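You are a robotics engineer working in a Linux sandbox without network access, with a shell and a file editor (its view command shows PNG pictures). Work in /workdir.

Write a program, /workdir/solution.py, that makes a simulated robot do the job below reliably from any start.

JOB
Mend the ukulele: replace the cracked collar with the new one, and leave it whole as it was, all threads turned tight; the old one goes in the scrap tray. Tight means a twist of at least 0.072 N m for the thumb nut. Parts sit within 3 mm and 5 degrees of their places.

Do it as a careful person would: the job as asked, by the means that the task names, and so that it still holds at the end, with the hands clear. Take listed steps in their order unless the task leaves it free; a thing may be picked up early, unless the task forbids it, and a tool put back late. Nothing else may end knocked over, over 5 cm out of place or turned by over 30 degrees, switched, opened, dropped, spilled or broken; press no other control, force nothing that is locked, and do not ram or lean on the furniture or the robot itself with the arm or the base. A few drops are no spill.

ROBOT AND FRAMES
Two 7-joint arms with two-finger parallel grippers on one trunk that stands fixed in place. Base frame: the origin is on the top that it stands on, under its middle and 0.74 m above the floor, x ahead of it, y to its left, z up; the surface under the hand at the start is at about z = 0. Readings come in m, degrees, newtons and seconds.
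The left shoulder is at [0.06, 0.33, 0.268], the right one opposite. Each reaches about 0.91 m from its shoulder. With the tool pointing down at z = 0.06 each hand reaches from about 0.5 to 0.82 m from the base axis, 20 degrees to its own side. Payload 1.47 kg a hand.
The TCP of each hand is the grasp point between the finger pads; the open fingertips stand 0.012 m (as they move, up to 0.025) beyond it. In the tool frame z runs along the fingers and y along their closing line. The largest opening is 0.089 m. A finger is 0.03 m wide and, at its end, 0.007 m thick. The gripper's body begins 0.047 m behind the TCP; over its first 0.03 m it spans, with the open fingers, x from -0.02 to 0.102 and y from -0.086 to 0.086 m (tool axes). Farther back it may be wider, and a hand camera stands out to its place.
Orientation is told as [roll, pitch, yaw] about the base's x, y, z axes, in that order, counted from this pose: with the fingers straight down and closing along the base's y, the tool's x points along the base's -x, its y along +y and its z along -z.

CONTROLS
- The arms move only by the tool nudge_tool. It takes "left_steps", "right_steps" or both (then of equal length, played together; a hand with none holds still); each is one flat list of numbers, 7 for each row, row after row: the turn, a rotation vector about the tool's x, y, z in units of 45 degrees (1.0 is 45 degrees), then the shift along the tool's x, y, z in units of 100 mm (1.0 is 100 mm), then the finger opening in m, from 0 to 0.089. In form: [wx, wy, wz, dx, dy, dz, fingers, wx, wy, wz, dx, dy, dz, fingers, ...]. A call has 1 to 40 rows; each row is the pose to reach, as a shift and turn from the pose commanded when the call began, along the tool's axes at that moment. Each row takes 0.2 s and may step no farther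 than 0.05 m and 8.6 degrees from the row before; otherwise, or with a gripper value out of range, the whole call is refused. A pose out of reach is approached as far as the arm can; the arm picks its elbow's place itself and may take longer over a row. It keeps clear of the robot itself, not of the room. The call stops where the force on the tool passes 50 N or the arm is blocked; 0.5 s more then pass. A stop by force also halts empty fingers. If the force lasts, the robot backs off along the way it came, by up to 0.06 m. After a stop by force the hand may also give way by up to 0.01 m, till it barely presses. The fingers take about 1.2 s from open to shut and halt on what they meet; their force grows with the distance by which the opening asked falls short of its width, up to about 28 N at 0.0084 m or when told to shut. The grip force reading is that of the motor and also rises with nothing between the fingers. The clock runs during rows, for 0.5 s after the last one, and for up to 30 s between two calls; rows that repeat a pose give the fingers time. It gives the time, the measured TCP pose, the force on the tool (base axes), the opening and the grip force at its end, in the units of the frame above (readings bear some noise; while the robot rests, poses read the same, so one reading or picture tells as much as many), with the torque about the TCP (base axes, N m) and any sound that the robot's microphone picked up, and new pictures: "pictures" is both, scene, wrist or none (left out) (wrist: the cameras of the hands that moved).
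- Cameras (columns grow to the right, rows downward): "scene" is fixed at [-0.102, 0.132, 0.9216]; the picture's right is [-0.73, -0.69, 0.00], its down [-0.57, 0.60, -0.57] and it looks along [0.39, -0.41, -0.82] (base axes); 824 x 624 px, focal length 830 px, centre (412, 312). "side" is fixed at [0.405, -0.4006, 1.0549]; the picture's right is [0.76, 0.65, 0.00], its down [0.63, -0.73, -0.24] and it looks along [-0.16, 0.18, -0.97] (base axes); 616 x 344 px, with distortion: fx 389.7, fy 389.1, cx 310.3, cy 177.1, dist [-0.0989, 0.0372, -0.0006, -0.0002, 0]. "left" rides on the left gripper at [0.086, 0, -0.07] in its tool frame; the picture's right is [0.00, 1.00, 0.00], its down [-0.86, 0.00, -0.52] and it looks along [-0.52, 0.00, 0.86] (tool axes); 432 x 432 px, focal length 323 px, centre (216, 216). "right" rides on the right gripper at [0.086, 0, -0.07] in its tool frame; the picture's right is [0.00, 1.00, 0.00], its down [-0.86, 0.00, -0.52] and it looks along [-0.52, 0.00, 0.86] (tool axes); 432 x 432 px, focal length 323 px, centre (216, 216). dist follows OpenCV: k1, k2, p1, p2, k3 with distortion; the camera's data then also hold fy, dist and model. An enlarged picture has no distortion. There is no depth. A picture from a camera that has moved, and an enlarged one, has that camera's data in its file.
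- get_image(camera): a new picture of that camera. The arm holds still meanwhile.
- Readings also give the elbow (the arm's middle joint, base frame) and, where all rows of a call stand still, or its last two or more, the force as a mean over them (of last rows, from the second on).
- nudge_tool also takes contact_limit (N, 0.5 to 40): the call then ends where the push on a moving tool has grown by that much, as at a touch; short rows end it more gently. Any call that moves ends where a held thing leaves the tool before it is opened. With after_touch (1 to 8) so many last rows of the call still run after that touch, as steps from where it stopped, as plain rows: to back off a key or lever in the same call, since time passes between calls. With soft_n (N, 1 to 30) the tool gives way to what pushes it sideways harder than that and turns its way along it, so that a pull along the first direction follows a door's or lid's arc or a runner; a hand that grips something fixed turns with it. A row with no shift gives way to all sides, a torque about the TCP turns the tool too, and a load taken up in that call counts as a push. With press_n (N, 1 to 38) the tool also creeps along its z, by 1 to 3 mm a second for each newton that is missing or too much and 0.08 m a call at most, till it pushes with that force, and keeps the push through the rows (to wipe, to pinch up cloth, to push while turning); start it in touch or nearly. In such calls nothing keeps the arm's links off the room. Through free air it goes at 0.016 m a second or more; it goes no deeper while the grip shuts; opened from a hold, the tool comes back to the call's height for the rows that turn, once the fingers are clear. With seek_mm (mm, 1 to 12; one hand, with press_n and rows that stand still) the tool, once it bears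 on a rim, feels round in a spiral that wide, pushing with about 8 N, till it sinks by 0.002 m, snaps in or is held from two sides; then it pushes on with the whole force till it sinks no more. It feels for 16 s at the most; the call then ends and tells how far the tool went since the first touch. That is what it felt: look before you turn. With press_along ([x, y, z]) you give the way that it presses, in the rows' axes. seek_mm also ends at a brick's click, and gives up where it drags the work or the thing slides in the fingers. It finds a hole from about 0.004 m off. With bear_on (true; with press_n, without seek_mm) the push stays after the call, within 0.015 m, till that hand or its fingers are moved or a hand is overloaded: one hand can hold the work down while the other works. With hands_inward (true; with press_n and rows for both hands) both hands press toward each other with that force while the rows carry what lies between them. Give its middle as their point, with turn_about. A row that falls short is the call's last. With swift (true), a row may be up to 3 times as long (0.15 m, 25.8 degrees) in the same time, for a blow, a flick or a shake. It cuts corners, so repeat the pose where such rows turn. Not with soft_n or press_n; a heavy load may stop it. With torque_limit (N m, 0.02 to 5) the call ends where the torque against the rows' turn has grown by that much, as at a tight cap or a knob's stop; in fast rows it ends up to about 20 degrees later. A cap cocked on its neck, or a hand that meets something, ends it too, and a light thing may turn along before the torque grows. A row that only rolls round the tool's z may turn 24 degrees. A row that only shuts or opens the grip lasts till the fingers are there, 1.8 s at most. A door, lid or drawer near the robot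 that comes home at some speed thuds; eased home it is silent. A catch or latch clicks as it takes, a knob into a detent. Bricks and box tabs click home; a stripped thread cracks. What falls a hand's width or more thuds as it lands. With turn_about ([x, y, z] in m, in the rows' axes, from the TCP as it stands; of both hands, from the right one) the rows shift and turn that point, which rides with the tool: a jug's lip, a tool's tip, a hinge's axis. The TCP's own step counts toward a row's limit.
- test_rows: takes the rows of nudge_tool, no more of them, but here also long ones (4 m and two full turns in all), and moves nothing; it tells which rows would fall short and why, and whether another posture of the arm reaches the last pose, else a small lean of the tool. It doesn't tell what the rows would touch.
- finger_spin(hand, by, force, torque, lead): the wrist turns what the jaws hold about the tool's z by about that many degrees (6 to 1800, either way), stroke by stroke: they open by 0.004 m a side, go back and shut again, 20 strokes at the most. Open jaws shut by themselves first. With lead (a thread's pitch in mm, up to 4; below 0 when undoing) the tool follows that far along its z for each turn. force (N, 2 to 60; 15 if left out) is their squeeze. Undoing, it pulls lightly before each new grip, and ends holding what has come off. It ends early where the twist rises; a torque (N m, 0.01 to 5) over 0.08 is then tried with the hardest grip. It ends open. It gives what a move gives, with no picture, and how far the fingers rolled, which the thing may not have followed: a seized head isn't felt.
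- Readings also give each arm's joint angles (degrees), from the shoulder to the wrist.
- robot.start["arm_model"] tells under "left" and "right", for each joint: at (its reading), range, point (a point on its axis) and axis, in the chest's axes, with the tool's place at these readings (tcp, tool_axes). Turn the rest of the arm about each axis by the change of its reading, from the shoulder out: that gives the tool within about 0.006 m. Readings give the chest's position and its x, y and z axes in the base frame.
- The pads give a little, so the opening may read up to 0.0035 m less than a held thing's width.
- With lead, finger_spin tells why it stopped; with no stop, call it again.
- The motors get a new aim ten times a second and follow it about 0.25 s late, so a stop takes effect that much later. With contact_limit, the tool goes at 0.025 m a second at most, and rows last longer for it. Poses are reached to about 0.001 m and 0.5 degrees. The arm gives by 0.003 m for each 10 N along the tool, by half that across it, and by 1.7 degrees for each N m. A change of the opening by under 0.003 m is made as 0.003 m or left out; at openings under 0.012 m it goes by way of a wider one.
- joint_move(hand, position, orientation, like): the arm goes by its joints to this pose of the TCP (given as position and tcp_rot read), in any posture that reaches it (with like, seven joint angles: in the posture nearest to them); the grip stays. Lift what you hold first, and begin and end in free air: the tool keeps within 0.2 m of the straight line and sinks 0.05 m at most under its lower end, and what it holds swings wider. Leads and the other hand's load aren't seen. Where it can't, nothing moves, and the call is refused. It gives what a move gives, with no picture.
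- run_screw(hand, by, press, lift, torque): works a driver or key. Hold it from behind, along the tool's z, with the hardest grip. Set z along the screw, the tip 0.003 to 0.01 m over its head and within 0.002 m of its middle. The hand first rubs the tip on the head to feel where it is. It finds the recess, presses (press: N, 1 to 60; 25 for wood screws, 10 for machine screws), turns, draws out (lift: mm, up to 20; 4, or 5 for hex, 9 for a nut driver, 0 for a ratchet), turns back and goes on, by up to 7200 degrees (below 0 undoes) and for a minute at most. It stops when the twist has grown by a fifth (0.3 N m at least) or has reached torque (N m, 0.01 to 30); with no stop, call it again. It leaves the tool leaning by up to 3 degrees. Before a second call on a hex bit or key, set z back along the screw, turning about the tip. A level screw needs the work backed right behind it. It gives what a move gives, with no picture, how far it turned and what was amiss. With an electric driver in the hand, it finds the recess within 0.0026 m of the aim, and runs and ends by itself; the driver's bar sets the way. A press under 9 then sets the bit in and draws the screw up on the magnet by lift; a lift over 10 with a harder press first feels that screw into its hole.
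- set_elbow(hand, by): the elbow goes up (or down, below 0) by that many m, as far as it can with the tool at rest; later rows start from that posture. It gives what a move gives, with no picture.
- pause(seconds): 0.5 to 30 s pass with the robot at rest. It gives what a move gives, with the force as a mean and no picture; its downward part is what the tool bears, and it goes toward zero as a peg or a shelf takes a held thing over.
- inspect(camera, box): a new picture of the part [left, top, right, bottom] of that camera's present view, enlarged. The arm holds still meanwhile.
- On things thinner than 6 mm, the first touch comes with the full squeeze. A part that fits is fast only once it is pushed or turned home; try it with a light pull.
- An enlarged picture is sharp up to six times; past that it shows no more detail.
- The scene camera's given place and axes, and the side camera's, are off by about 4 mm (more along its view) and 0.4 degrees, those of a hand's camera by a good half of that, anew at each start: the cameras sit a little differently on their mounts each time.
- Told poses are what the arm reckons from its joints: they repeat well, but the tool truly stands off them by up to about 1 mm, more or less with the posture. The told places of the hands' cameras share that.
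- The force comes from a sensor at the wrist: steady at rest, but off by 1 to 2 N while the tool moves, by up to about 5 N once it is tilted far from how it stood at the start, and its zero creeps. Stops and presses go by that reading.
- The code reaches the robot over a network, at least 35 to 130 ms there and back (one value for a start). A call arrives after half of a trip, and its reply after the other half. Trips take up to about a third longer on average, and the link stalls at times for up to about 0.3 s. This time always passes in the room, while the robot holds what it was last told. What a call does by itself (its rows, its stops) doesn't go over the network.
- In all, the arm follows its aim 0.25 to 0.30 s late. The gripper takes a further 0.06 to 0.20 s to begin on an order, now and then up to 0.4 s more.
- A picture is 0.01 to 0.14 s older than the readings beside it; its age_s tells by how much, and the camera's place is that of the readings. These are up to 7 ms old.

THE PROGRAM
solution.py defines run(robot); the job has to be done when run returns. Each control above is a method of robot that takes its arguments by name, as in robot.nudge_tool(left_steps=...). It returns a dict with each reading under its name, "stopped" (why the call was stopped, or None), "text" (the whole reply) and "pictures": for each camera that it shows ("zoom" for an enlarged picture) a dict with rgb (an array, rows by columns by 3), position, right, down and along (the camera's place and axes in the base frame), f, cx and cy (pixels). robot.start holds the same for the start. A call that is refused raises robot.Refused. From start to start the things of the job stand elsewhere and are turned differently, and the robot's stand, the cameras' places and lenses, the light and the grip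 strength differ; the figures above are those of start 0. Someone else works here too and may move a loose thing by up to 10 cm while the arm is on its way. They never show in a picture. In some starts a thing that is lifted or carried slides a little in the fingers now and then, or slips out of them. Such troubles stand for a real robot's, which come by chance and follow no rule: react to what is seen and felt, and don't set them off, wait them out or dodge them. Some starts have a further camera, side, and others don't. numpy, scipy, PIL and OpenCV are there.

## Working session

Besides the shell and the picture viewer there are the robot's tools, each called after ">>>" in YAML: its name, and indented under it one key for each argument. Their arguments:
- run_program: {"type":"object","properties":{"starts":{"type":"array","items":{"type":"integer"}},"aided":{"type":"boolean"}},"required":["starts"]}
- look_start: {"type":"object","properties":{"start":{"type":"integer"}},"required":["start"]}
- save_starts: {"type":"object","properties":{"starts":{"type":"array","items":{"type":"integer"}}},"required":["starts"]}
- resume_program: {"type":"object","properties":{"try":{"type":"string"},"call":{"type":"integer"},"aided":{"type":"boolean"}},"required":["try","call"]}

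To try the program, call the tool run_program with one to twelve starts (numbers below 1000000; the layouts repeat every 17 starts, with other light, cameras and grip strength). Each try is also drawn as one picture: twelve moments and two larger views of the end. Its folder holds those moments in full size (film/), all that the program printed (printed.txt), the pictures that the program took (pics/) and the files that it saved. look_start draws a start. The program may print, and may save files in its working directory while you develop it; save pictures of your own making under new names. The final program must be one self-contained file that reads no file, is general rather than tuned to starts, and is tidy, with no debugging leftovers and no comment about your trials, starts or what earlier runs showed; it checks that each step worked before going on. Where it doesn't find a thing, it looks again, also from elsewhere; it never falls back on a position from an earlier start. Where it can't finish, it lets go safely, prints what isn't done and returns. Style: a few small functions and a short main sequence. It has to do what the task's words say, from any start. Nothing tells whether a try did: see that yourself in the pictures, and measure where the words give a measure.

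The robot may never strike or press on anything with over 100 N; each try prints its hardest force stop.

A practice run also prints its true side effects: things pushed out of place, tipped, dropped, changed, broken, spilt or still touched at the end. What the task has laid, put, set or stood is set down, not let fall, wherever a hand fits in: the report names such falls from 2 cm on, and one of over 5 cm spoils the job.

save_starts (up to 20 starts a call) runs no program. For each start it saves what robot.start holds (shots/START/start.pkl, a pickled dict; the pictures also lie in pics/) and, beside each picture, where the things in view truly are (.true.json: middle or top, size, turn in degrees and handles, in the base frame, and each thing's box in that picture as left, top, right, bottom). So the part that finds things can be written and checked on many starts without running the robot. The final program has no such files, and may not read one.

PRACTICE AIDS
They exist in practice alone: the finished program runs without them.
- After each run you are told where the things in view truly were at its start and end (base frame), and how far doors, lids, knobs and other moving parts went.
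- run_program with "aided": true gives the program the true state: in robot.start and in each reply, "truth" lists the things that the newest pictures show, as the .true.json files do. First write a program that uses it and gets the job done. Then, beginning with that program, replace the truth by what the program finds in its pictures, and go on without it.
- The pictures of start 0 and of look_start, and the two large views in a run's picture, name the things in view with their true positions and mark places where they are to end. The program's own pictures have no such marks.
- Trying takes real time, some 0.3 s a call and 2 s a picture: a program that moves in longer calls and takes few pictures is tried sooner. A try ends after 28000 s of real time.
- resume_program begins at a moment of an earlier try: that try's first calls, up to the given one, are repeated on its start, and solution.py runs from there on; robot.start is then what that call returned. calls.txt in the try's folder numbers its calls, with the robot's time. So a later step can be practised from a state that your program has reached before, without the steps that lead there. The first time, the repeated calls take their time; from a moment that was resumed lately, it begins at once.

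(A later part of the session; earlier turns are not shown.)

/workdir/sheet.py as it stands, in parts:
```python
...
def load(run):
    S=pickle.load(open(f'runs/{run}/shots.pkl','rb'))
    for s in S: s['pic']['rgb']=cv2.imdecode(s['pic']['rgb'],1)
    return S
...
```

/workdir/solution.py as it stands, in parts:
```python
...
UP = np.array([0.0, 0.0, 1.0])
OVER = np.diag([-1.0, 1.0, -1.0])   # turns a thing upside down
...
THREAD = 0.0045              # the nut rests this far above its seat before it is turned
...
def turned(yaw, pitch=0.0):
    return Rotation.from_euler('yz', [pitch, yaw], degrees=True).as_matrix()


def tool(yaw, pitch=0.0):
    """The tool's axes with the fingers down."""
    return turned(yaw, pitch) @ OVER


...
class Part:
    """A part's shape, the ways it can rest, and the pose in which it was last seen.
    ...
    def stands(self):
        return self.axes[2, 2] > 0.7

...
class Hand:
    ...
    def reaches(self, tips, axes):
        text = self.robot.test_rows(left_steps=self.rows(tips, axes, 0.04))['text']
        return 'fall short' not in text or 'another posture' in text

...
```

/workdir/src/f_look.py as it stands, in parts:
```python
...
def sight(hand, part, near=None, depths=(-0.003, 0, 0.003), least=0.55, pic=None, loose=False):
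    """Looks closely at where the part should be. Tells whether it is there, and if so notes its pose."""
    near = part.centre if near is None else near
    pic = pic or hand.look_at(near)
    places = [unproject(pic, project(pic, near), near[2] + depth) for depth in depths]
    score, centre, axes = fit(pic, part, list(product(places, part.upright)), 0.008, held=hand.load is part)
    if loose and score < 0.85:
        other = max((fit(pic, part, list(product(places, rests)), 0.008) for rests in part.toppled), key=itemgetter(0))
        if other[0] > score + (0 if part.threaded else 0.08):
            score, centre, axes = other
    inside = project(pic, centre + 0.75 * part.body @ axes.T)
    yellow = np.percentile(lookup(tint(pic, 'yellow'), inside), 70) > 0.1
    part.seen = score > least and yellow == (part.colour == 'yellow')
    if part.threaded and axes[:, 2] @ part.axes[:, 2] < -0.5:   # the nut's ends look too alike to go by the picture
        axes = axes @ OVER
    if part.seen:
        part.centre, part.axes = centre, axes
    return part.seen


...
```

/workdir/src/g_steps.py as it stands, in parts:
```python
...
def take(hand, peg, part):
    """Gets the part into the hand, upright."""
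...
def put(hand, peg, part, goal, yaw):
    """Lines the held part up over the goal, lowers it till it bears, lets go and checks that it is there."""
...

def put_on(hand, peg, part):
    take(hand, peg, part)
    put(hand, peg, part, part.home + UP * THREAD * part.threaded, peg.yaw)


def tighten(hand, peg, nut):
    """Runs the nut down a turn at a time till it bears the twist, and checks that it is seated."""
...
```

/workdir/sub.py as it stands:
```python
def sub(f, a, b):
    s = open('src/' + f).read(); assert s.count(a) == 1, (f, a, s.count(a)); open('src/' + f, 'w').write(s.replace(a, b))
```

```bash
cd /workdir && ls runs/052_start86706/pics/*.png | xargs -n1 basename | tr '\n' ' '; echo; python3 - <<'E'
import json,glob
for f in sorted(glob.glob('runs/052_start86706/pics/*.json')):
    d=json.load(open(f))
    print(f.split('/')[-1], {k:([round(x,3) for x in v] if isinstance(v,list) else v) for k,v in d.items() if k in('position','right','f')})
E
```

```text
000_left.png 000_right.png 000_scene.png 000_side.png 006_left.png 007_zoom.png 011_zoom.png 019_zoom.png 025_zoom.png 031_zoom.png 037_zoom.png 047_left.png 051_zoom.png 054_zoom.png 055_zoom.png 059_zoom.png 063_zoom.png 067_zoom.png 075_zoom.png 080_zoom.png 087_left.png 091_zoom.png 094_zoom.png 102_zoom.png 107_zoom.png 114_left.png 118_zoom.png 120_zoom.png 128_zoom.png 133_zoom.png 139_left.png 140_zoom.png 141_zoom.png 143_zoom.png 144_zoom.png 146_zoom.png 151_zoom.png 153_zoom.png 161_zoom.png 166_zoom.png 173_left.png 174_zoom.png 176_zoom.png 181_zoom.png 183_zoom.png 189_left.png 190_zoom.png 192_zoom.png 197_zoom.png 199_zoom.png 207_zoom.png 212_zoom.png 219_left.png 220_zoom.png 222_zoom.png 227_zoom.png 229_zoom.png 237_zoom.png 242_zoom.png 247_zoom.png 251_zoom.png 254_zoom.png 258_zoom.png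 262_zoom.png 265_zoom.png 269_zoom.png 275_zoom.png 280_zoom.png 284_left.png 285_zoom.png 
000_left.json {'position': [0.377, -0.011, 0.436], 'right': [-0.002, 1.0, -0.0], 'f': 323.2}
000_right.json {'position': [0.265, -0.531, 0.341], 'right': [-0.004, 1.0, 0.002], 'f': 323.2}
000_scene.json {'position': [0.104, 0.55, 0.395], 'right': [-0.939, -0.345, 0.0], 'f': 777.5}
000_side.json {'position': [0.053, -0.061, 1.011], 'right': [-0.275, -0.962, 0.0], 'f': 390.3}
006_left.json {'position': [0.266, -0.05, 0.435], 'right': [-0.001, 1.0, 0.001], 'f': 323.2}
007_zoom.json {'position': [0.266, -0.05, 0.435], 'right': [-0.001, 1.0, 0.001], 'f': 1424.7}
011_zoom.json {'position': [0.13, -0.143, 0.208], 'right': [-0.002, 1.0, 0.002], 'f': 631.8}
019_zoom.json {'position': [0.194, -0.255, 0.19], 'right': [-1.0, -0.004, 0.0], 'f': 1292.8}
025_zoom.json {'position': [0.279, -0.169, 0.19], 'right': [0.004, -1.0, 0.002], 'f': 1280.9}
031_zoom.json {'position': [0.194, -0.083, 0.19], 'right': [1.0, 0.001, 0.003], 'f': 1292.8}
037_zoom.json {'position': [0.108, -0.169, 0.189], 'right': [-0.005, 1.0, -0.0], 'f': 1292.8}
047_left.json {'position': [0.266, -0.05, 0.435], 'right': [-0.004, 1.0, -0.003], 'f': 323.2}
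051_zoom.json {'position': [0.109, -0.172, 0.195], 'right': [-0.0, 1.0, 0.004], 'f': 1317.2}
054_zoom.json {'position': [0.109, -0.172, 0.187], 'right': [-0.0, 1.0, 0.004], 'f': 1257.8}
055_zoom.json {'position': [0.109, -0.172, 0.187], 'right': [-0.0, 1.0, 0.004], 'f': 1257.8}
059_zoom.json {'position': [0.279, -0.182, 0.17], 'right': [-0.126, -0.992, -0.002], 'f': 1117.0}
063_zoom.json {'position': [0.279, -0.183, 0.17], 'right': [-0.128, -0.992, -0.008], 'f': 1117.0}
067_zoom.json {'position': [0.279, -0.183, 0.171], 'right': [-0.132, -0.991, -0.004], 'f': 1108.1}
075_zoom.json {'position': [0.242, 0.053, 0.126], 'right': [0.967, -0.256, 0.004], 'f': 1108.1}
080_zoom.json {'position': [0.243, 0.053, 0.117], 'right': [0.967, -0.255, -0.003], 'f': 1257.8}
087_left.json {'position': [0.267, -0.05, 0.436], 'right': [-0.002, 1.0, -0.002], 'f': 323.2}
091_zoom.json {'position': [0.109, -0.172, 0.194], 'right': [-0.003, 1.0, 0.001], 'f': 1424.7}
094_zoom.json {'position': [0.109, -0.172, 0.174], 'right': [-0.004, 1.0, 0.001], 'f': 1257.8}
102_zoom.json {'position': [0.412, 0.093, 0.131], 'right': [0.966, -0.26, 0.001], 'f': 1074.0}
107_zoom.json {'position': [0.412, 0.092, 0.12], 'right': [0.966, -0.26, 0.001], 'f': 1235.6}
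114_left.json {'position': [0.266, -0.05, 0.436], 'right': [0.001, 1.0, -0.003], 'f': 323.2}
118_zoom.json {'position': [0.109, -0.171, 0.195], 'right': [0.001, 1.0, -0.002], 'f': 1534.3}
120_zoom.json {'position': [0.109, -0.17, 0.159], 'right': [0.001, 1.0, -0.001], 'f': 1257.8}
128_zoom.json {'position': [0.429, -0.138, 0.131], 'right': [-0.254, -0.967, 0.001], 'f': 1099.4}
133_zoom.json {'position': [0.428, -0.139, 0.12], 'right': [-0.254, -0.967, -0.006], 'f': 1246.6}
139_left.json {'position': [0.267, -0.051, 0.436], 'right': [-0.001, 1.0, 0.002], 'f': 323.2}
140_zoom.json {'position': [0.267, -0.051, 0.436], 'right': [-0.001, 1.0, 0.002], 'f': 1939.2}
141_zoom.json {'position': [0.267, -0.051, 0.436], 'right': [-0.001, 1.0, 0.002], 'f': 1939.2}
143_zoom.json {'position': [0.267, -0.051, 0.436], 'right': [-0.001, 1.0, 0.002], 'f': 1939.2}
144_zoom.json {'position': [0.267, -0.051, 0.436], 'right': [-0.001, 1.0, 0.002], 'f': 1939.2}
146_zoom.json {'position': [0.266, -0.01, 0.436], 'right': [-0.002, 1.0, 0.001], 'f': 1939.2}
151_zoom.json {'position': [0.204, 0.076, 0.195], 'right': [0.104, 0.995, 0.003], 'f': 1837.1}
153_zoom.json {'position': [0.204, 0.075, 0.122], 'right': [0.104, 0.995, 0.004], 'f': 1257.8}
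161_zoom.json {'position': [0.109, -0.172, 0.188], 'right': [-0.001, 1.0, 0.003], 'f': 1090.8}
166_zoom.json {'position': [0.11, -0.17, 0.159], 'right': [-0.001, 1.0, -0.007], 'f': 1235.6}
173_left.json {'position': [0.266, -0.051, 0.436], 'right': [-0.001, 1.0, 0.0], 'f': 323.2}
174_zoom.json {'position': [0.266, -0.051, 0.436], 'right': [-0.001, 1.0, 0.0], 'f': 1939.2}
176_zoom.json {'position': [0.266, -0.01, 0.436], 'right': [-0.001, 1.0, -0.001], 'f': 1939.2}
181_zoom.json {'position': [0.416, 0.092, 0.195], 'right': [0.964, -0.265, 0.003], 'f': 1813.2}
183_zoom.json {'position': [0.414, 0.092, 0.122], 'right': [0.964, -0.266, 0.003], 'f': 1257.8}
189_left.json {'position': [0.266, -0.051, 0.436], 'right': [-0.002, 1.0, 0.0], 'f': 323.2}
190_zoom.json {'position': [0.266, -0.051, 0.436], 'right': [-0.002, 1.0, 0.0], 'f': 1939.2}
192_zoom.json {'position': [0.267, -0.01, 0.435], 'right': [-0.002, 1.0, -0.0], 'f': 1939.2}
197_zoom.json {'position': [0.344, 0.009, 0.195], 'right': [-0.961, 0.276, -0.003], 'f': 1813.2}
199_zoom.json {'position': [0.342, 0.009, 0.122], 'right': [-0.961, 0.277, -0.003], 'f': 1257.8}
207_zoom.json {'position': [0.109, -0.171, 0.188], 'right': [-0.004, 1.0, -0.001], 'f': 1082.3}
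212_zoom.json {'position': [0.109, -0.171, 0.172], 'right': [-0.004, 1.0, -0.001], 'f': 1246.6}
219_left.json {'position': [0.266, -0.05, 0.436], 'right': [-0.004, 1.0, -0.001], 'f': 323.2}
220_zoom.json {'position': [0.266, -0.05, 0.436], 'right': [-0.004, 1.0, -0.001], 'f': 1939.2}
222_zoom.json {'position': [0.266, -0.01, 0.436], 'right': [-0.005, 1.0, -0.002], 'f': 1939.2}
227_zoom.json {'position': [0.234, 0.056, 0.195], 'right': [0.989, -0.15, 0.0], 'f': 1837.1}
229_zoom.json {'position': [0.234, 0.054, 0.118], 'right': [0.989, -0.15, -0.0], 'f': 1257.8}
237_zoom.json {'position': [0.109, -0.171, 0.188], 'right': [-0.003, 1.0, -0.0], 'f': 1108.1}
242_zoom.json {'position': [0.11, -0.172, 0.192], 'right': [-0.003, 1.0, 0.006], 'f': 1257.8}
247_zoom.json {'position': [0.109, -0.172, 0.185], 'right': [-0.003, 1.0, -0.001], 'f': 1203.6}
251_zoom.json {'position': [0.108, -0.171, 0.171], 'right': [-0.0, 1.0, 0.002], 'f': 1108.1}
254_zoom.json {'position': [0.109, -0.17, 0.17], 'right': [0.01, 1.0, -0.006], 'f': 1099.4}
258_zoom.json {'position': [0.109, -0.169, 0.169], 'right': [0.016, 1.0, -0.008], 'f': 1099.4}
262_zoom.json {'position': [0.108, -0.17, 0.168], 'right': [0.011, 1.0, 0.004], 'f': 1108.1}
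265_zoom.json {'position': [0.108, -0.17, 0.166], 'right': [0.02, 1.0, 0.006], 'f': 1090.8}
269_zoom.json {'position': [0.109, -0.169, 0.167], 'right': [0.028, 1.0, -0.0], 'f': 1099.4}
275_zoom.json {'position': [0.108, -0.172, 0.185], 'right': [0.0, 1.0, 0.003], 'f': 1246.6}
280_zoom.json {'position': [0.194, -0.257, 0.231], 'right': [-1.0, -0.003, -0.004], 'f': 1702.7}
284_left.json {'position': [0.267, -0.05, 0.436], 'right': [-0.002, 1.0, -0.002], 'f': 323.2}
285_zoom.json {'position': [0.267, -0.05, 0.436], 'right': [-0.002, 1.0, -0.002], 'f': 1939.2}
```

```bash
cd /workdir && cat dev.py | head -80; grep -l "peg button is no longer there" runs/*/printed.txt
```

```text
# ===== development logging =====
import pickle as _pk, traceback as _tb, sys as _sys
_LOG = open('log.txt', 'w'); _SHOTS = []; _T = {}
def _log(*a): print(f"{_T.get('t', 0):6.1f}", *a, file=_LOG, flush=True)
def _mm(v): return np.round(np.asarray(v) * 1000, 1).tolist()
class _Proxy:
    def __init__(s, r): s._r = r; s.start = r.start; s.Refused = r.Refused; s.n = 0
    def __getattr__(s, name):
        def call(**k):
            t0 = _T.get('t', 0)
            try: d = getattr(s._r, name)(**k); s.n += 1
            except s.Refused as e: _log('REFUSED', name, e); raise
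            if 'time_s' in d: _T['t'] = d['time_s']
            if 'truth' in d and d['truth']: _T['truth'] = d['truth']
            rest = {a: b for a, b in k.items() if a != 'left_steps'}
            if name == 'finger_spin' or (name == 'nudge_tool' and (rest or d['stopped'])):
                _log(f'#{s.n}', name, rest, d.get('fingers rolled', ''), _mm(d['left_position']), d['left_tcp_rot'], 'gap', d['left_finger_gap'], 'F', d['left_force'], (d['stopped'] or '')[:60 if 'commanded' in (d['stopped'] or '') else 200])
            if name == 'joint_move': _log(f'  #{s.n} JM', k['hand'], f'{_T["t"] - t0:.1f}s', np.round(d[k['hand'] + '_joint angles']).astype(int).tolist(), _mm(d['left_position']), _mm(np.array(d[k['hand'] + '_position']) - k['position']), d['left_tcp_rot'], d['stopped'])
            if name == 'nudge_tool' and len(k['left_steps']) > 42 and not rest: _log(f'  #{s.n} J', np.round(d['left_joint angles']).astype(int).tolist(), _mm(d['left_position']), d['left_tcp_rot'], len(k['left_steps']) // 7)
            if name == 'test_rows' and 'fall short' in d['text'] and 'another' not in d['text']: _log('  test_rows', d['text'][:200].replace('\n', ' '))
            if name == 'nudge_tool' and ('out of reach' in d['text'] or 'sound' in d['text']): _log(f'#{s.n} TEXT', [l for l in d['text'].split('\n') if 'reach' in l or 'sound' in l])
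            _T['n'] = s.n
            if 'left_elbow' in d: _T['elbow'] = min(_T.get('elbow', 9), d['left_elbow'][2]); _T['wall'] = max(_T.get('wall', -9), (d['left_elbow'] - SHOULDER) @ [.707, .707, 0])
            return d
        return call
def _wrap_look(name):
    f = getattr(Hand, name)
    def g(self, *a):
        pic = f(self, *a)
        _SHOTS.append(dict(n=_T['n'], pic=pic, point=a[0] if a else None, tips=self.tips, axes=self.axes, fits=[], truth=_T.get('truth')))
        return pic
    setattr(Hand, name, g)
_wrap_look('look_at'); _wrap_look('look_down')
_fit0 = fit
def fit(pic, part, poses, reach, held=False):
    out = _fit0(pic, part, poses, reach, held); _T['fit'] = out
    _SHOTS[-1]['fits'].append((part.name, held, *out)); return out
_sight0 = sight
def sight(hand, part, *a, **k):
    n0 = len(_SHOTS[-1]['fits']) if k.get('pic') else 0; ok = _sight0(hand, part, *a, **k); fs = _SHOTS[-1]['fits'][n0:]; s, c, ax = max(fs, key=lambda f: f[2] + 0.08 * (f is fs[0]))[2:]
    _log(f"  #{_T['n']} [{len(_SHOTS) - 1}] sight", part.name, 'held' if hand.load is part else '', bool(ok), [round(float(f[2]), 2) for f in fs], _mm(c), 'yaw', round(heading(ax), 1), 'tilt', round(np.degrees(np.arccos(np.clip(ax[2, 2], -1, 1))), 1), _mm(hand.axes.T @ (c - hand.tips)) if hand.load is part else '')
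    return ok
def _wrap(name):
    f = globals()[name]
    def g(*a, **k):
        _log(f"#{_T.get('n')}", name, *[x.name for x in a if isinstance(x, Part)], *[_mm(x) for x in a if isinstance(x, np.ndarray) and x.shape == (3,)])
        try: out = f(*a, **k)
        except Trouble as e: _log('TROUBLE in', name, e); raise
        if name in ('askew', 'scrapped'): _log('  ', name, out)
        if name == 'roomiest': _log('   pose', _mm(out[0]), _mm(out[0] - a[2][0][0]), round(float(heading(out[1]))))
        if name == 'measure_peg': _log('   peg', _mm(a[1].top), 'yaw', round(a[1].yaw, 1), 'cam', _mm(a[0].camera_error))
        return out
    g.__name__ = name; globals()[name] = g
for _n in 'find_peg measure_peg search roomiest scrapped pick tip_up lay_aside scrap put_on tighten put set_upright askew let_go'.split():
    if _n in globals(): _wrap(_n)
_run0 = run
def run(robot):
    try: _run0(_Proxy(robot))
    except BaseException: _log(_tb.format_exc()); print(_tb.format_exc()[-600:])
    finally:
        _log('END elbow', _T.get('elbow'), 'wall', _T.get('wall'))
        for s in _SHOTS: s['pic'] = dict(s['pic'], rgb=cv2.imencode('.png', s['pic']['rgb'])[1])
        _pk.dump(_SHOTS, open('shots.pkl', 'wb'))
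_arrive0 = Hand.arrive
def _arrive(self, reply, tips, axes):
    try: _arrive0(self, reply, tips, axes)
    finally: _log('      err', _mm(self.tips - tips), np.round(Rotation.from_matrix(self.axes @ axes.T).as_rotvec(degrees=True), 1).tolist())
Hand.arrive = _arrive
runs/030_start12/printed.txt
runs/046_start106/printed.txt
runs/050_start119/printed.txt
runs/052_start64213/printed.txt
runs/052_start86706/printed.txt
```

```bash
cd /workdir && python3 - <<'E'
from PIL import Image, ImageDraw
names=['094_zoom','107_zoom','173_left','181_zoom','183_zoom','189_left','199_zoom','212_zoom','280_zoom']
W=432
im=Image.new('RGB',(3*W,3*W))
for k,n in enumerate(names):
    p=Image.open(f'runs/052_start86706/pics/{n}.png').convert('RGB').resize((W,W))
    ImageDraw.Draw(p).text((4,4),n,fill=(255,255,0))
    im.paste(p,((k%3)*W,(k//3)*W))
im.save('/workdir/m_86706.png')
E
for r in runs/030_start12 runs/046_start106 runs/050_start119; do echo == $r; grep -n "peg button" $r/log.txt | grep -v "^.*put_on peg" | tail -16 | cut -c1-170; done
```

```text
== runs/030_start12
139: 399.9   #159 [35] sight peg button  True [0.9] [309.1, -50.6, 8.5] yaw 15.1 tilt 0.0 
140: 404.7   #161 [36] sight peg button  True [0.85] [309.5, -50.8, 8.5] yaw 15.0 tilt 0.0 
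144: 413.9   #166 [37] sight peg button  True [0.94] [310.8, -50.0, 8.5] yaw 15.1 tilt 0.0 
146: 420.1   #168 [38] sight peg button  False [0.11, 0.18, 0.11] [349.0, -41.6, 63.0] yaw -242.6 tilt 90.0 
147: 420.1 TROUBLE in pick the peg button is no longer there
148: 420.1 TROUBLE in put_on the peg button is no longer there
150: 425.9 #169 pick peg button
151: 425.9 #169 search peg button
153: 431.8   #174 [40] sight peg button  True [0.89] [388.6, -54.3, 8.5] yaw 14.8 tilt 0.0 
154: 437.7   #176 [41] sight peg button  True [0.9] [388.7, -54.1, 8.5] yaw 15.2 tilt 0.0 
158: 443.8   #181 [42] sight peg button  True [0.94] [389.6, -54.5, 8.5] yaw 15.3 tilt 0.0 
160: 451.0   #183 [43] sight peg button  True [0.93] [389.7, -54.0, 8.5] yaw 15.0 tilt 0.0 
163: 461.0 #186 put peg button [257.5, -196.2, 60.2]
164: 464.1   #190 [44] sight peg button held True [0.76] [257.3, -196.5, 99.1] yaw 44.8 tilt 0.7 [0.4, 0.4, -5.7]
166: 473.3   #195 [45] sight peg button  True [0.83] [257.4, -196.5, 60.5] yaw 45.4 tilt 0.0 
202: 713.4 #248 askew peg button
== runs/046_start106
181: 373.6   #149 [35] sight peg button  True [0.9] [381.0, 41.0, 8.5] yaw -194.7 tilt 0.0 
183: 377.2   #151 [36] sight peg button  True [0.95] [380.7, 41.2, 8.5] yaw -194.5 tilt 0.0 
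190: 383.6   #156 [37] sight peg button  True [0.93] [379.9, 39.9, 8.5] yaw -195.2 tilt 0.0 
192: 390.5   #158 [38] sight peg button  False [0.2, 0.18, 0.22] [385.4, 35.0, 12.3] yaw -185.7 tilt 0.0 
193: 390.5 TROUBLE in pick the peg button is no longer there
194: 390.5 TROUBLE in put_on the peg button is no longer there
197: 396.5 #159 pick peg button
198: 396.5 #159 search peg button
202: 400.6   #164 [40] sight peg button  True [0.9] [343.0, 78.0, 8.5] yaw -194.8 tilt 0.0 
204: 404.2   #166 [41] sight peg button  True [0.88] [343.1, 77.7, 8.5] yaw -194.8 tilt 0.0 
211: 410.8   #171 [42] sight peg button  True [0.91] [341.8, 76.6, 8.5] yaw -195.0 tilt 0.0 
213: 416.5   #173 [43] sight peg button  True [0.92] [341.9, 76.5, 8.5] yaw -195.2 tilt 0.0 
218: 424.7 #176 put peg button [194.2, -121.0, 60.4]
223: 429.0   #180 [44] sight peg button held True [0.8] [194.3, -121.1, 99.6] yaw 0.4 tilt 0.4 [0.1, -0.1, -6.6]
228: 439.1   #185 [45] sight peg button  True [0.83] [194.4, -121.4, 60.5] yaw 1.0 tilt 0.0 
293: 682.1 #239 askew peg button
== runs/050_start119
185: 397.2   #153 [37] sight peg button  True [0.81, 0.58, 0.39] [211.2, -152.4, 8.5] yaw 0.7 tilt 0.0 
187: 403.4   #155 [38] sight peg button  True [0.85] [211.3, -152.5, 8.5] yaw 0.4 tilt 0.0 
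194: 410.0   #160 [39] sight peg button  True [0.93] [210.2, -150.8, 8.5] yaw 0.4 tilt 0.0 
196: 415.7   #162 [40] sight peg button  False [0.19, 0.19, 0.17] [212.5, -151.0, 16.7] yaw 5.4 tilt 0.0 
197: 415.7 TROUBLE in pick the peg button is no longer there
198: 415.7 TROUBLE in put_on the peg button is no longer there
201: 421.0 #163 pick peg button
202: 421.0 #163 search peg button
206: 424.9   #168 [42] sight peg button  True [0.88] [193.7, -207.1, 8.5] yaw 0.1 tilt 0.0 
208: 428.1   #170 [43] sight peg button  True [0.92] [194.0, -207.3, 8.5] yaw -0.1 tilt 0.0 
215: 434.5   #175 [44] sight peg button  True [0.94] [192.5, -205.2, 8.5] yaw -0.2 tilt 0.0 
217: 440.1   #177 [45] sight peg button  True [0.9] [192.4, -204.8, 8.5] yaw -0.4 tilt 0.0 
222: 448.2 #180 put peg button [293.7, -170.9, 59.7]
227: 453.2   #184 [46] sight peg button held True [0.75] [293.7, -171.6, 97.4] yaw -0.3 tilt 0.4 [-0.2, -0.1, -5.6]
232: 463.1   #189 [47] sight peg button  True [0.82] [293.9, -171.2, 60.5] yaw 0.1 tilt 0.0 
298: 704.1 #244 askew peg button
```

View /workdir/m_86706.png

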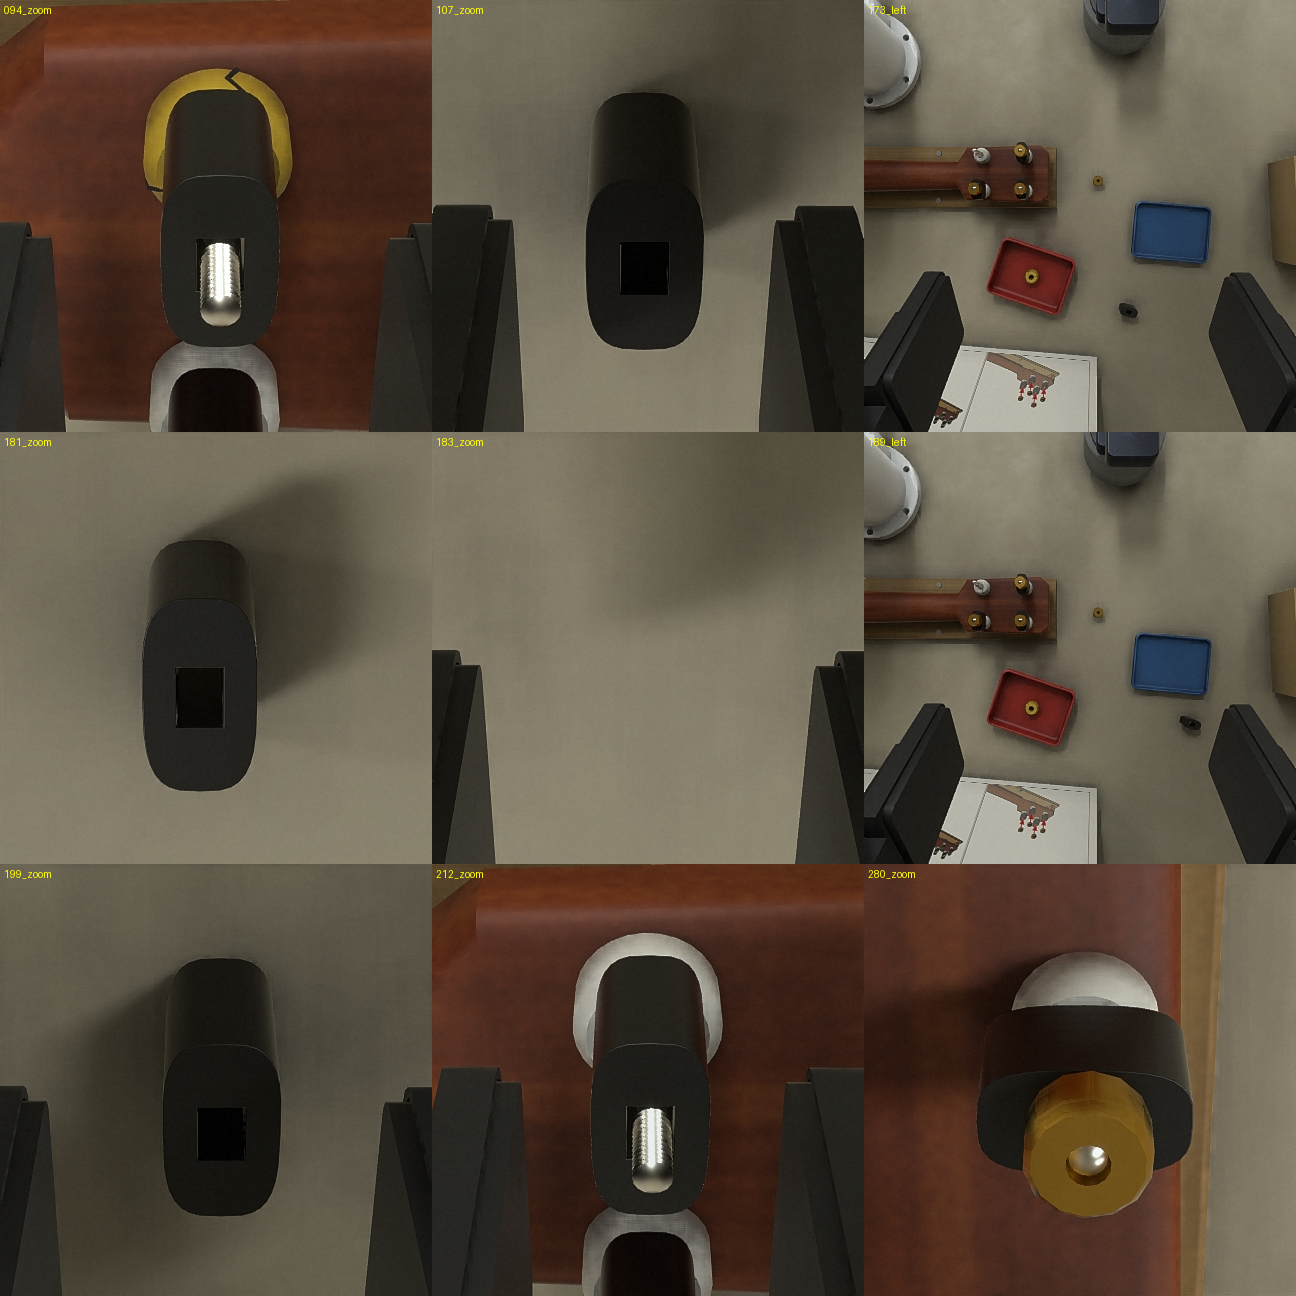

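```bash
cd /workdir && rm -rf src_v4 && cp -r src src_v4 && cp solution.py solution_v4.py && python3 - <<'E'
from sub import sub
sub('f_look.py', """        axes = axes @ OVER
    if part.seen:""", """        axes = axes @ OVER
    if part.keyed and axes[:, 0] @ part.axes[:, 0] < 0:   # and so do the button's
        axes = axes @ turned(180)
    if part.seen:""")
sub('g_steps.py', """def put_on(hand, peg, part):
    take(hand, peg, part)
    put(hand, peg, part, part.home + UP * THREAD * part.threaded, peg.yaw)
""", """def put_on(hand, peg, part):
    \"\"\"Puts the part on the peg, a keyed one the same way round as it was.\"\"\"
    take(hand, peg, part)
    reverse = part.keyed and part.axes[:, 1] @ hand.axes[:, 1] < 0 and hand.reaches(peg.top, tool(peg.yaw + 180))
    put(hand, peg, part, part.home + UP * THREAD * part.threaded, peg.yaw + 180 * reverse)
""")
E
diff -r src_v4 src; ./build.sh && cat >> solution.py <<'E'
_gc0 = Part.grip_cost
Part.grip_cost = lambda s, tips, axes: _gc0(s, tips, axes) + 2 * (s.keyed and s.stands() and s.axes[:, 1] @ axes[:, 1] > 0)
E
python3 -m py_compile solution.py && echo ok
```

```text
diff -r src_v4/f_look.py src/f_look.py
30a31,32
>     if part.keyed and axes[:, 0] @ part.axes[:, 0] < 0:   # and so do the button's
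>         axes = axes @ turned(180)
diff -r src_v4/g_steps.py src/g_steps.py
138a139
>     """Puts the part on the peg, a keyed one the same way round as it was."""
140c141,142
<     put(hand, peg, part, part.home + UP * THREAD * part.threaded, peg.yaw)
---
>     reverse = part.keyed and part.axes[:, 1] @ hand.axes[:, 1] < 0 and hand.reaches(peg.top, tool(peg.yaw + 180))
>     put(hand, peg, part, part.home + UP * THREAD * part.threaded, peg.yaw + 180 * reverse)
797 clean.py
ok
```

>>> run_program:
  starts: [204,205,206,208,210,212]
  aided: true

```text
start 204: the program ran to its end; ended at 670 s after 239 calls; force stops 0; side effects: none; picture: runs/054_start204/film.png
truly, at the start (base frame, m): collar middle [0.323, 0.044, 0.009], turned -112.0 degrees; peg button middle [0.294, -0.171, 0.06], turned -90.0 degrees; collar middle [0.336, -0.171, 0.047], turned -90.0 degrees; peg button middle [0.336, -0.171, 0.06], turned -90.0 degrees; collar middle [0.294, -0.12, 0.047], turned -90.0 degrees; peg button middle [0.294, -0.12, 0.06], turned -90.0 degrees; collar middle [0.336, -0.12, 0.047], turned -90.0 degrees; peg button middle [0.336, -0.12, 0.06], turned -90.0 degrees; thumb nut middle [0.294, -0.171, 0.073], turned -90.0 degrees; thumb nut middle [0.336, -0.171, 0.073], turned -90.0 degrees; thumb nut middle [0.294, -0.12, 0.073], turned -90.0 degrees; thumb nut middle [0.336, -0.12, 0.073], turned -90.0 degrees; cracked collar middle [0.294, -0.171, 0.047], turned -90.0 degrees; koa scrap top [0.094, -0.136, 0.004], turned -75.0 degrees; leaflet middle [0.593, -0.091, 0.133], turned -75.0 degrees; blue tray middle [0.323, 0.044, 0.005], turned -112.0 degrees
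truly, at the end (base frame, m): collar middle [0.294, -0.172, 0.047], turned -90.0 degrees; peg button middle [0.294, -0.171, 0.06], turned -90.0 degrees; collar middle [0.336, -0.171, 0.047], turned -90.0 degrees; peg button middle [0.336, -0.171, 0.06], turned -90.0 degrees; collar middle [0.294, -0.12, 0.047], turned -90.0 degrees; peg button middle [0.294, -0.12, 0.06], turned -90.0 degrees; collar middle [0.336, -0.12, 0.047], turned -90.0 degrees; peg button middle [0.336, -0.12, 0.06], turned -90.0 degrees; thumb nut middle [0.294, -0.171, 0.073], turned 61.0 degrees; thumb nut middle [0.336, -0.171, 0.073], turned -90.0 degrees; thumb nut middle [0.294, -0.12, 0.073], turned -90.0 degrees; thumb nut middle [0.336, -0.12, 0.073], turned -90.0 degrees; cracked collar middle [0.096, -0.136, 0.009], turned 92.0 degrees; koa scrap top [0.094, -0.136, 0.004], turned -75.0 degrees; wax tin middle [0.355, -0.755, 0.017], turned -102.0 degrees; blue tray middle [0.323, 0.044, 0.005], turned -112.0 degrees

start 205: the program ran to its end; ended at 864 s after 357 calls; force stops 0; side effects: none; picture: runs/054_start205/film.png
truly, at the start (base frame, m): collar middle [0.181, 0.025, 0.009], turned -107.0 degrees; peg button middle [0.244, -0.121, 0.06], turned -90.0 degrees; collar middle [0.286, -0.121, 0.047], turned -90.0 degrees; peg button middle [0.286, -0.121, 0.06], turned -90.0 degrees; collar middle [0.244, -0.07, 0.047], turned -90.0 degrees; peg button middle [0.244, -0.07, 0.06], turned -90.0 degrees; collar middle [0.286, -0.07, 0.047], turned -90.0 degrees; peg button middle [0.286, -0.07, 0.06], turned -90.0 degrees; thumb nut middle [0.244, -0.121, 0.073], turned -90.0 degrees; thumb nut middle [0.286, -0.121, 0.073], turned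 -90.0 degrees; thumb nut middle [0.244, -0.07, 0.073], turned -90.0 degrees; thumb nut middle [0.286, -0.07, 0.073], turned -90.0 degrees; cracked collar middle [0.244, -0.121, 0.047], turned -90.0 degrees; koa scrap top [0.338, 0.062, 0.004], turned -94.0 degrees; leaflet middle [0.55, -0.109, 0.133], turned -107.0 degrees; scrap tray middle [0.338, 0.062, 0.01], turned -94.0 degrees
truly, at the end (base frame, m): collar middle [0.244, -0.121, 0.047], turned -113.0 degrees; peg button middle [0.244, -0.121, 0.06], turned -91.0 degrees; collar middle [0.286, -0.121, 0.047], turned -90.0 degrees; peg button middle [0.286, -0.121, 0.06], turned -90.0 degrees; collar middle [0.244, -0.07, 0.047], turned -90.0 degrees; peg button middle [0.244, -0.07, 0.06], turned -90.0 degrees; collar middle [0.286, -0.07, 0.047], turned -90.0 degrees; peg button middle [0.286, -0.07, 0.06], turned -90.0 degrees; thumb nut middle [0.244, -0.121, 0.073], turned -119.0 degrees; thumb nut middle [0.286, -0.121, 0.073], turned -90.0 degrees; thumb nut middle [0.244, -0.07, 0.073], turned -90.0 degrees; thumb nut middle [0.286, -0.07, 0.073], turned -90.0 degrees; cracked collar middle [0.34, 0.062, 0.009], turned -89.0 degrees; koa scrap top [0.338, 0.062, 0.004], turned -94.0 degrees; wax tin middle [0.305, -0.705, 0.017], turned -102.0 degrees; scrap tray middle [0.338, 0.062, 0.01], turned -94.0 degrees
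lay_aside: the thumb nut slipped out
put_on: the thumb nut does not catch its thread, so it is upside down
put_on: the hand cannot get there

start 206: the program ran to its end; ended at 905 s after 356 calls; force stops 0; side effects: none; picture: runs/054_start206/film.png
truly, at the start (base frame, m): collar middle [0.133, -0.217, 0.009], turned -64.0 degrees; peg button middle [0.258, -0.196, 0.06], turned -45.0 degrees; peg button middle [0.288, -0.166, 0.06], turned -45.0 degrees; collar middle [0.222, -0.16, 0.047], turned -45.0 degrees; peg button middle [0.222, -0.16, 0.06], turned -45.0 degrees; collar middle [0.252, -0.13, 0.047], turned -45.0 degrees; peg button middle [0.252, -0.13, 0.06], turned -45.0 degrees; thumb nut middle [0.258, -0.196, 0.073], turned -45.0 degrees; thumb nut middle [0.288, -0.166, 0.073], turned -45.0 degrees; thumb nut middle [0.222, -0.16, 0.073], turned -45.0 degrees; thumb nut middle [0.252, -0.13, 0.073], turned -45.0 degrees; cracked collar middle [0.258, -0.196, 0.047], turned -45.0 degrees; koa scrap top [0.182, -0.029, 0.004], turned 62.0 degrees; leaflet middle [0.536, -0.045, 0.133], turned -35.0 degrees; scrap tray middle [0.182, -0.029, 0.01], turned 62.0 degrees; wax tin middle [0.714, -0.566, 0.017], turned -57.0 degrees
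truly, at the end (base frame, m): collar middle [0.258, -0.196, 0.047], turned 131.0 degrees; peg button middle [0.258, -0.196, 0.06], turned -45.0 degrees; collar middle [0.288, -0.166, 0.047], turned -45.0 degrees; peg button middle [0.288, -0.166, 0.06], turned -45.0 degrees; collar middle [0.222, -0.16, 0.047], turned -45.0 degrees; peg button middle [0.222, -0.16, 0.06], turned -45.0 degrees; collar middle [0.252, -0.13, 0.047], turned -45.0 degrees; peg button middle [0.252, -0.13, 0.06], turned -45.0 degrees; thumb nut middle [0.258, -0.196, 0.073], turned -67.0 degrees; thumb nut middle [0.288, -0.166, 0.073], turned -45.0 degrees; thumb nut middle [0.222, -0.16, 0.073], turned -45.0 degrees; thumb nut middle [0.252, -0.13, 0.073], turned -45.0 degrees; cracked collar middle [0.18, -0.028, 0.009], turned -96.0 degrees; koa scrap top [0.182, -0.029, 0.004], turned 62.0 degrees; leaflet middle [0.538, -0.041, 0.133], turned -36.0 degrees; scrap tray middle [0.182, -0.029, 0.01], turned 62.0 degrees
put_on: the hand cannot get there
put_on: something is in the way of the fingers
put_on: something is in the way of the fingers
put_on: something is in the way of the fingers

start 208: the program ran to its end; ended at 708 s after 253 calls; force stops 0; side effects: none; picture: runs/054_start208/film.png
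truly, at the start (base frame, m): collar middle [0.196, 0.102, 0.009], turned -113.0 degrees; peg button middle [0.194, -0.121, 0.06], turned -90.0 degrees; collar middle [0.236, -0.121, 0.047], turned -90.0 degrees; peg button middle [0.236, -0.121, 0.06], turned -90.0 degrees; collar middle [0.194, -0.07, 0.047], turned -90.0 degrees; peg button middle [0.194, -0.07, 0.06], turned -90.0 degrees; collar middle [0.236, -0.07, 0.047], turned -90.0 degrees; peg button middle [0.236, -0.07, 0.06], turned -90.0 degrees; thumb nut middle [0.194, -0.121, 0.073], turned -90.0 degrees; thumb nut middle [0.236, -0.121, 0.073], turned -90.0 degrees; thumb nut middle [0.194, -0.07, 0.073], turned -90.0 degrees; thumb nut middle [0.236, -0.07, 0.073], turned -90.0 degrees; cracked collar middle [0.194, -0.121, 0.047], turned -90.0 degrees; koa scrap top [0.309, -0.085, 0.004], turned -4.0 degrees; leaflet middle [0.53, -0.21, 0.133], turned -84.0 degrees; scrap tray middle [0.309, -0.085, 0.01], turned -4.0 degrees
truly, at the end (base frame, m): collar middle [0.194, -0.122, 0.047], turned -89.0 degrees; peg button middle [0.194, -0.121, 0.06], turned -90.0 degrees; collar middle [0.236, -0.121, 0.047], turned -90.0 degrees; peg button middle [0.236, -0.121, 0.06], turned -90.0 degrees; collar middle [0.194, -0.07, 0.047], turned -90.0 degrees; peg button middle [0.194, -0.07, 0.06], turned -90.0 degrees; collar middle [0.236, -0.07, 0.047], turned -90.0 degrees; peg button middle [0.236, -0.07, 0.06], turned -90.0 degrees; thumb nut middle [0.194, -0.121, 0.073], turned -118.0 degrees; thumb nut middle [0.236, -0.121, 0.073], turned -90.0 degrees; thumb nut middle [0.194, -0.07, 0.073], turned -90.0 degrees; thumb nut middle [0.236, -0.07, 0.073], turned -90.0 degrees; cracked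 collar middle [0.309, -0.084, 0.009], turned 76.0 degrees; koa scrap top [0.309, -0.085, 0.004], turned -4.0 degrees; scrap tray middle [0.309, -0.085, 0.01], turned -4.0 degrees; wax tin middle [0.255, -0.705, 0.017], turned -102.0 degrees

start 210: the program ran to its end; ended at 685 s after 242 calls; force stops 0; side effects: none; picture: runs/054_start210/film.png
truly, at the start (base frame, m): collar middle [0.287, 0.066, 0.009], turned -95.0 degrees; peg button middle [0.194, -0.171, 0.06], turned -90.0 degrees; collar middle [0.236, -0.171, 0.047], turned -90.0 degrees; peg button middle [0.236, -0.171, 0.06], turned -90.0 degrees; collar middle [0.194, -0.12, 0.047], turned -90.0 degrees; peg button middle [0.194, -0.12, 0.06], turned -90.0 degrees; collar middle [0.236, -0.12, 0.047], turned -90.0 degrees; peg button middle [0.236, -0.12, 0.06], turned -90.0 degrees; thumb nut middle [0.194, -0.171, 0.073], turned -90.0 degrees; thumb nut middle [0.236, -0.171, 0.073], turned -90.0 degrees; thumb nut middle [0.194, -0.12, 0.073], turned -90.0 degrees; thumb nut middle [0.236, -0.12, 0.073], turned -90.0 degrees; cracked collar middle [0.194, -0.171, 0.047], turned -90.0 degrees; koa scrap top [0.344, -0.117, 0.004], turned 71.0 degrees; scrap tray middle [0.344, -0.117, 0.01], turned 71.0 degrees; leaflet middle [0.532, -0.248, 0.133], turned -95.0 degrees
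truly, at the end (base frame, m): collar middle [0.194, -0.172, 0.047], turned -130.0 degrees; peg button middle [0.194, -0.171, 0.06], turned -90.0 degrees; collar middle [0.236, -0.171, 0.047], turned -90.0 degrees; peg button middle [0.236, -0.171, 0.06], turned -90.0 degrees; collar middle [0.194, -0.12, 0.047], turned -90.0 degrees; peg button middle [0.194, -0.12, 0.06], turned -90.0 degrees; collar middle [0.236, -0.12, 0.047], turned -90.0 degrees; peg button middle [0.236, -0.12, 0.06], turned -90.0 degrees; thumb nut middle [0.194, -0.171, 0.073], turned -108.0 degrees; thumb nut middle [0.236, -0.171, 0.073], turned -90.0 degrees; thumb nut middle [0.194, -0.12, 0.073], turned -90.0 degrees; thumb nut middle [0.236, -0.12, 0.073], turned -90.0 degrees; cracked collar middle [0.345, -0.118, 0.009], turned 115.0 degrees; koa scrap top [0.344, -0.117, 0.004], turned 71.0 degrees; scrap tray middle [0.344, -0.117, 0.01], turned 71.0 degrees; wax tin middle [0.255, -0.755, 0.017], turned -102.0 degrees

start 212: the program ran to its end; ended at 667 s after 244 calls; force stops 0; side effects: none; picture: runs/054_start212/film.png
truly, at the start (base frame, m): collar middle [0.15, 0.015, 0.009], turned -77.0 degrees; peg button middle [0.244, -0.171, 0.06], turned -90.0 degrees; collar middle [0.286, -0.171, 0.047], turned -90.0 degrees; peg button middle [0.286, -0.171, 0.06], turned -90.0 degrees; collar middle [0.244, -0.12, 0.047], turned -90.0 degrees; peg button middle [0.244, -0.12, 0.06], turned -90.0 degrees; collar middle [0.286, -0.12, 0.047], turned -90.0 degrees; peg button middle [0.286, -0.12, 0.06], turned -90.0 degrees; thumb nut middle [0.244, -0.171, 0.073], turned -90.0 degrees; thumb nut middle [0.286, -0.171, 0.073], turned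 -90.0 degrees; thumb nut middle [0.244, -0.12, 0.073], turned -90.0 degrees; thumb nut middle [0.286, -0.12, 0.073], turned -90.0 degrees; cracked collar middle [0.244, -0.171, 0.047], turned -90.0 degrees; koa scrap top [0.377, -0.194, 0.004], turned 90.0 degrees; leaflet middle [0.551, -0.207, 0.133], turned -96.0 degrees; scrap tray middle [0.377, -0.194, 0.01], turned 90.0 degrees
truly, at the end (base frame, m): collar middle [0.244, -0.171, 0.047], turned 97.0 degrees; peg button middle [0.244, -0.171, 0.06], turned -91.0 degrees; collar middle [0.286, -0.171, 0.047], turned -90.0 degrees; peg button middle [0.286, -0.171, 0.06], turned -90.0 degrees; collar middle [0.244, -0.12, 0.047], turned -90.0 degrees; peg button middle [0.244, -0.12, 0.06], turned -90.0 degrees; collar middle [0.286, -0.12, 0.047], turned -90.0 degrees; peg button middle [0.286, -0.12, 0.06], turned -90.0 degrees; thumb nut middle [0.244, -0.171, 0.073], turned 147.0 degrees; thumb nut middle [0.286, -0.171, 0.073], turned -90.0 degrees; thumb nut middle [0.244, -0.12, 0.073], turned -90.0 degrees; thumb nut middle [0.286, -0.12, 0.073], turned -90.0 degrees; cracked collar middle [0.378, -0.195, 0.009], turned 104.0 degrees; koa scrap top [0.377, -0.194, 0.004], turned 90.0 degrees; wax tin middle [0.305, -0.755, 0.017], turned -102.0 degrees; scrap tray middle [0.377, -0.194, 0.01], turned 90.0 degrees
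```

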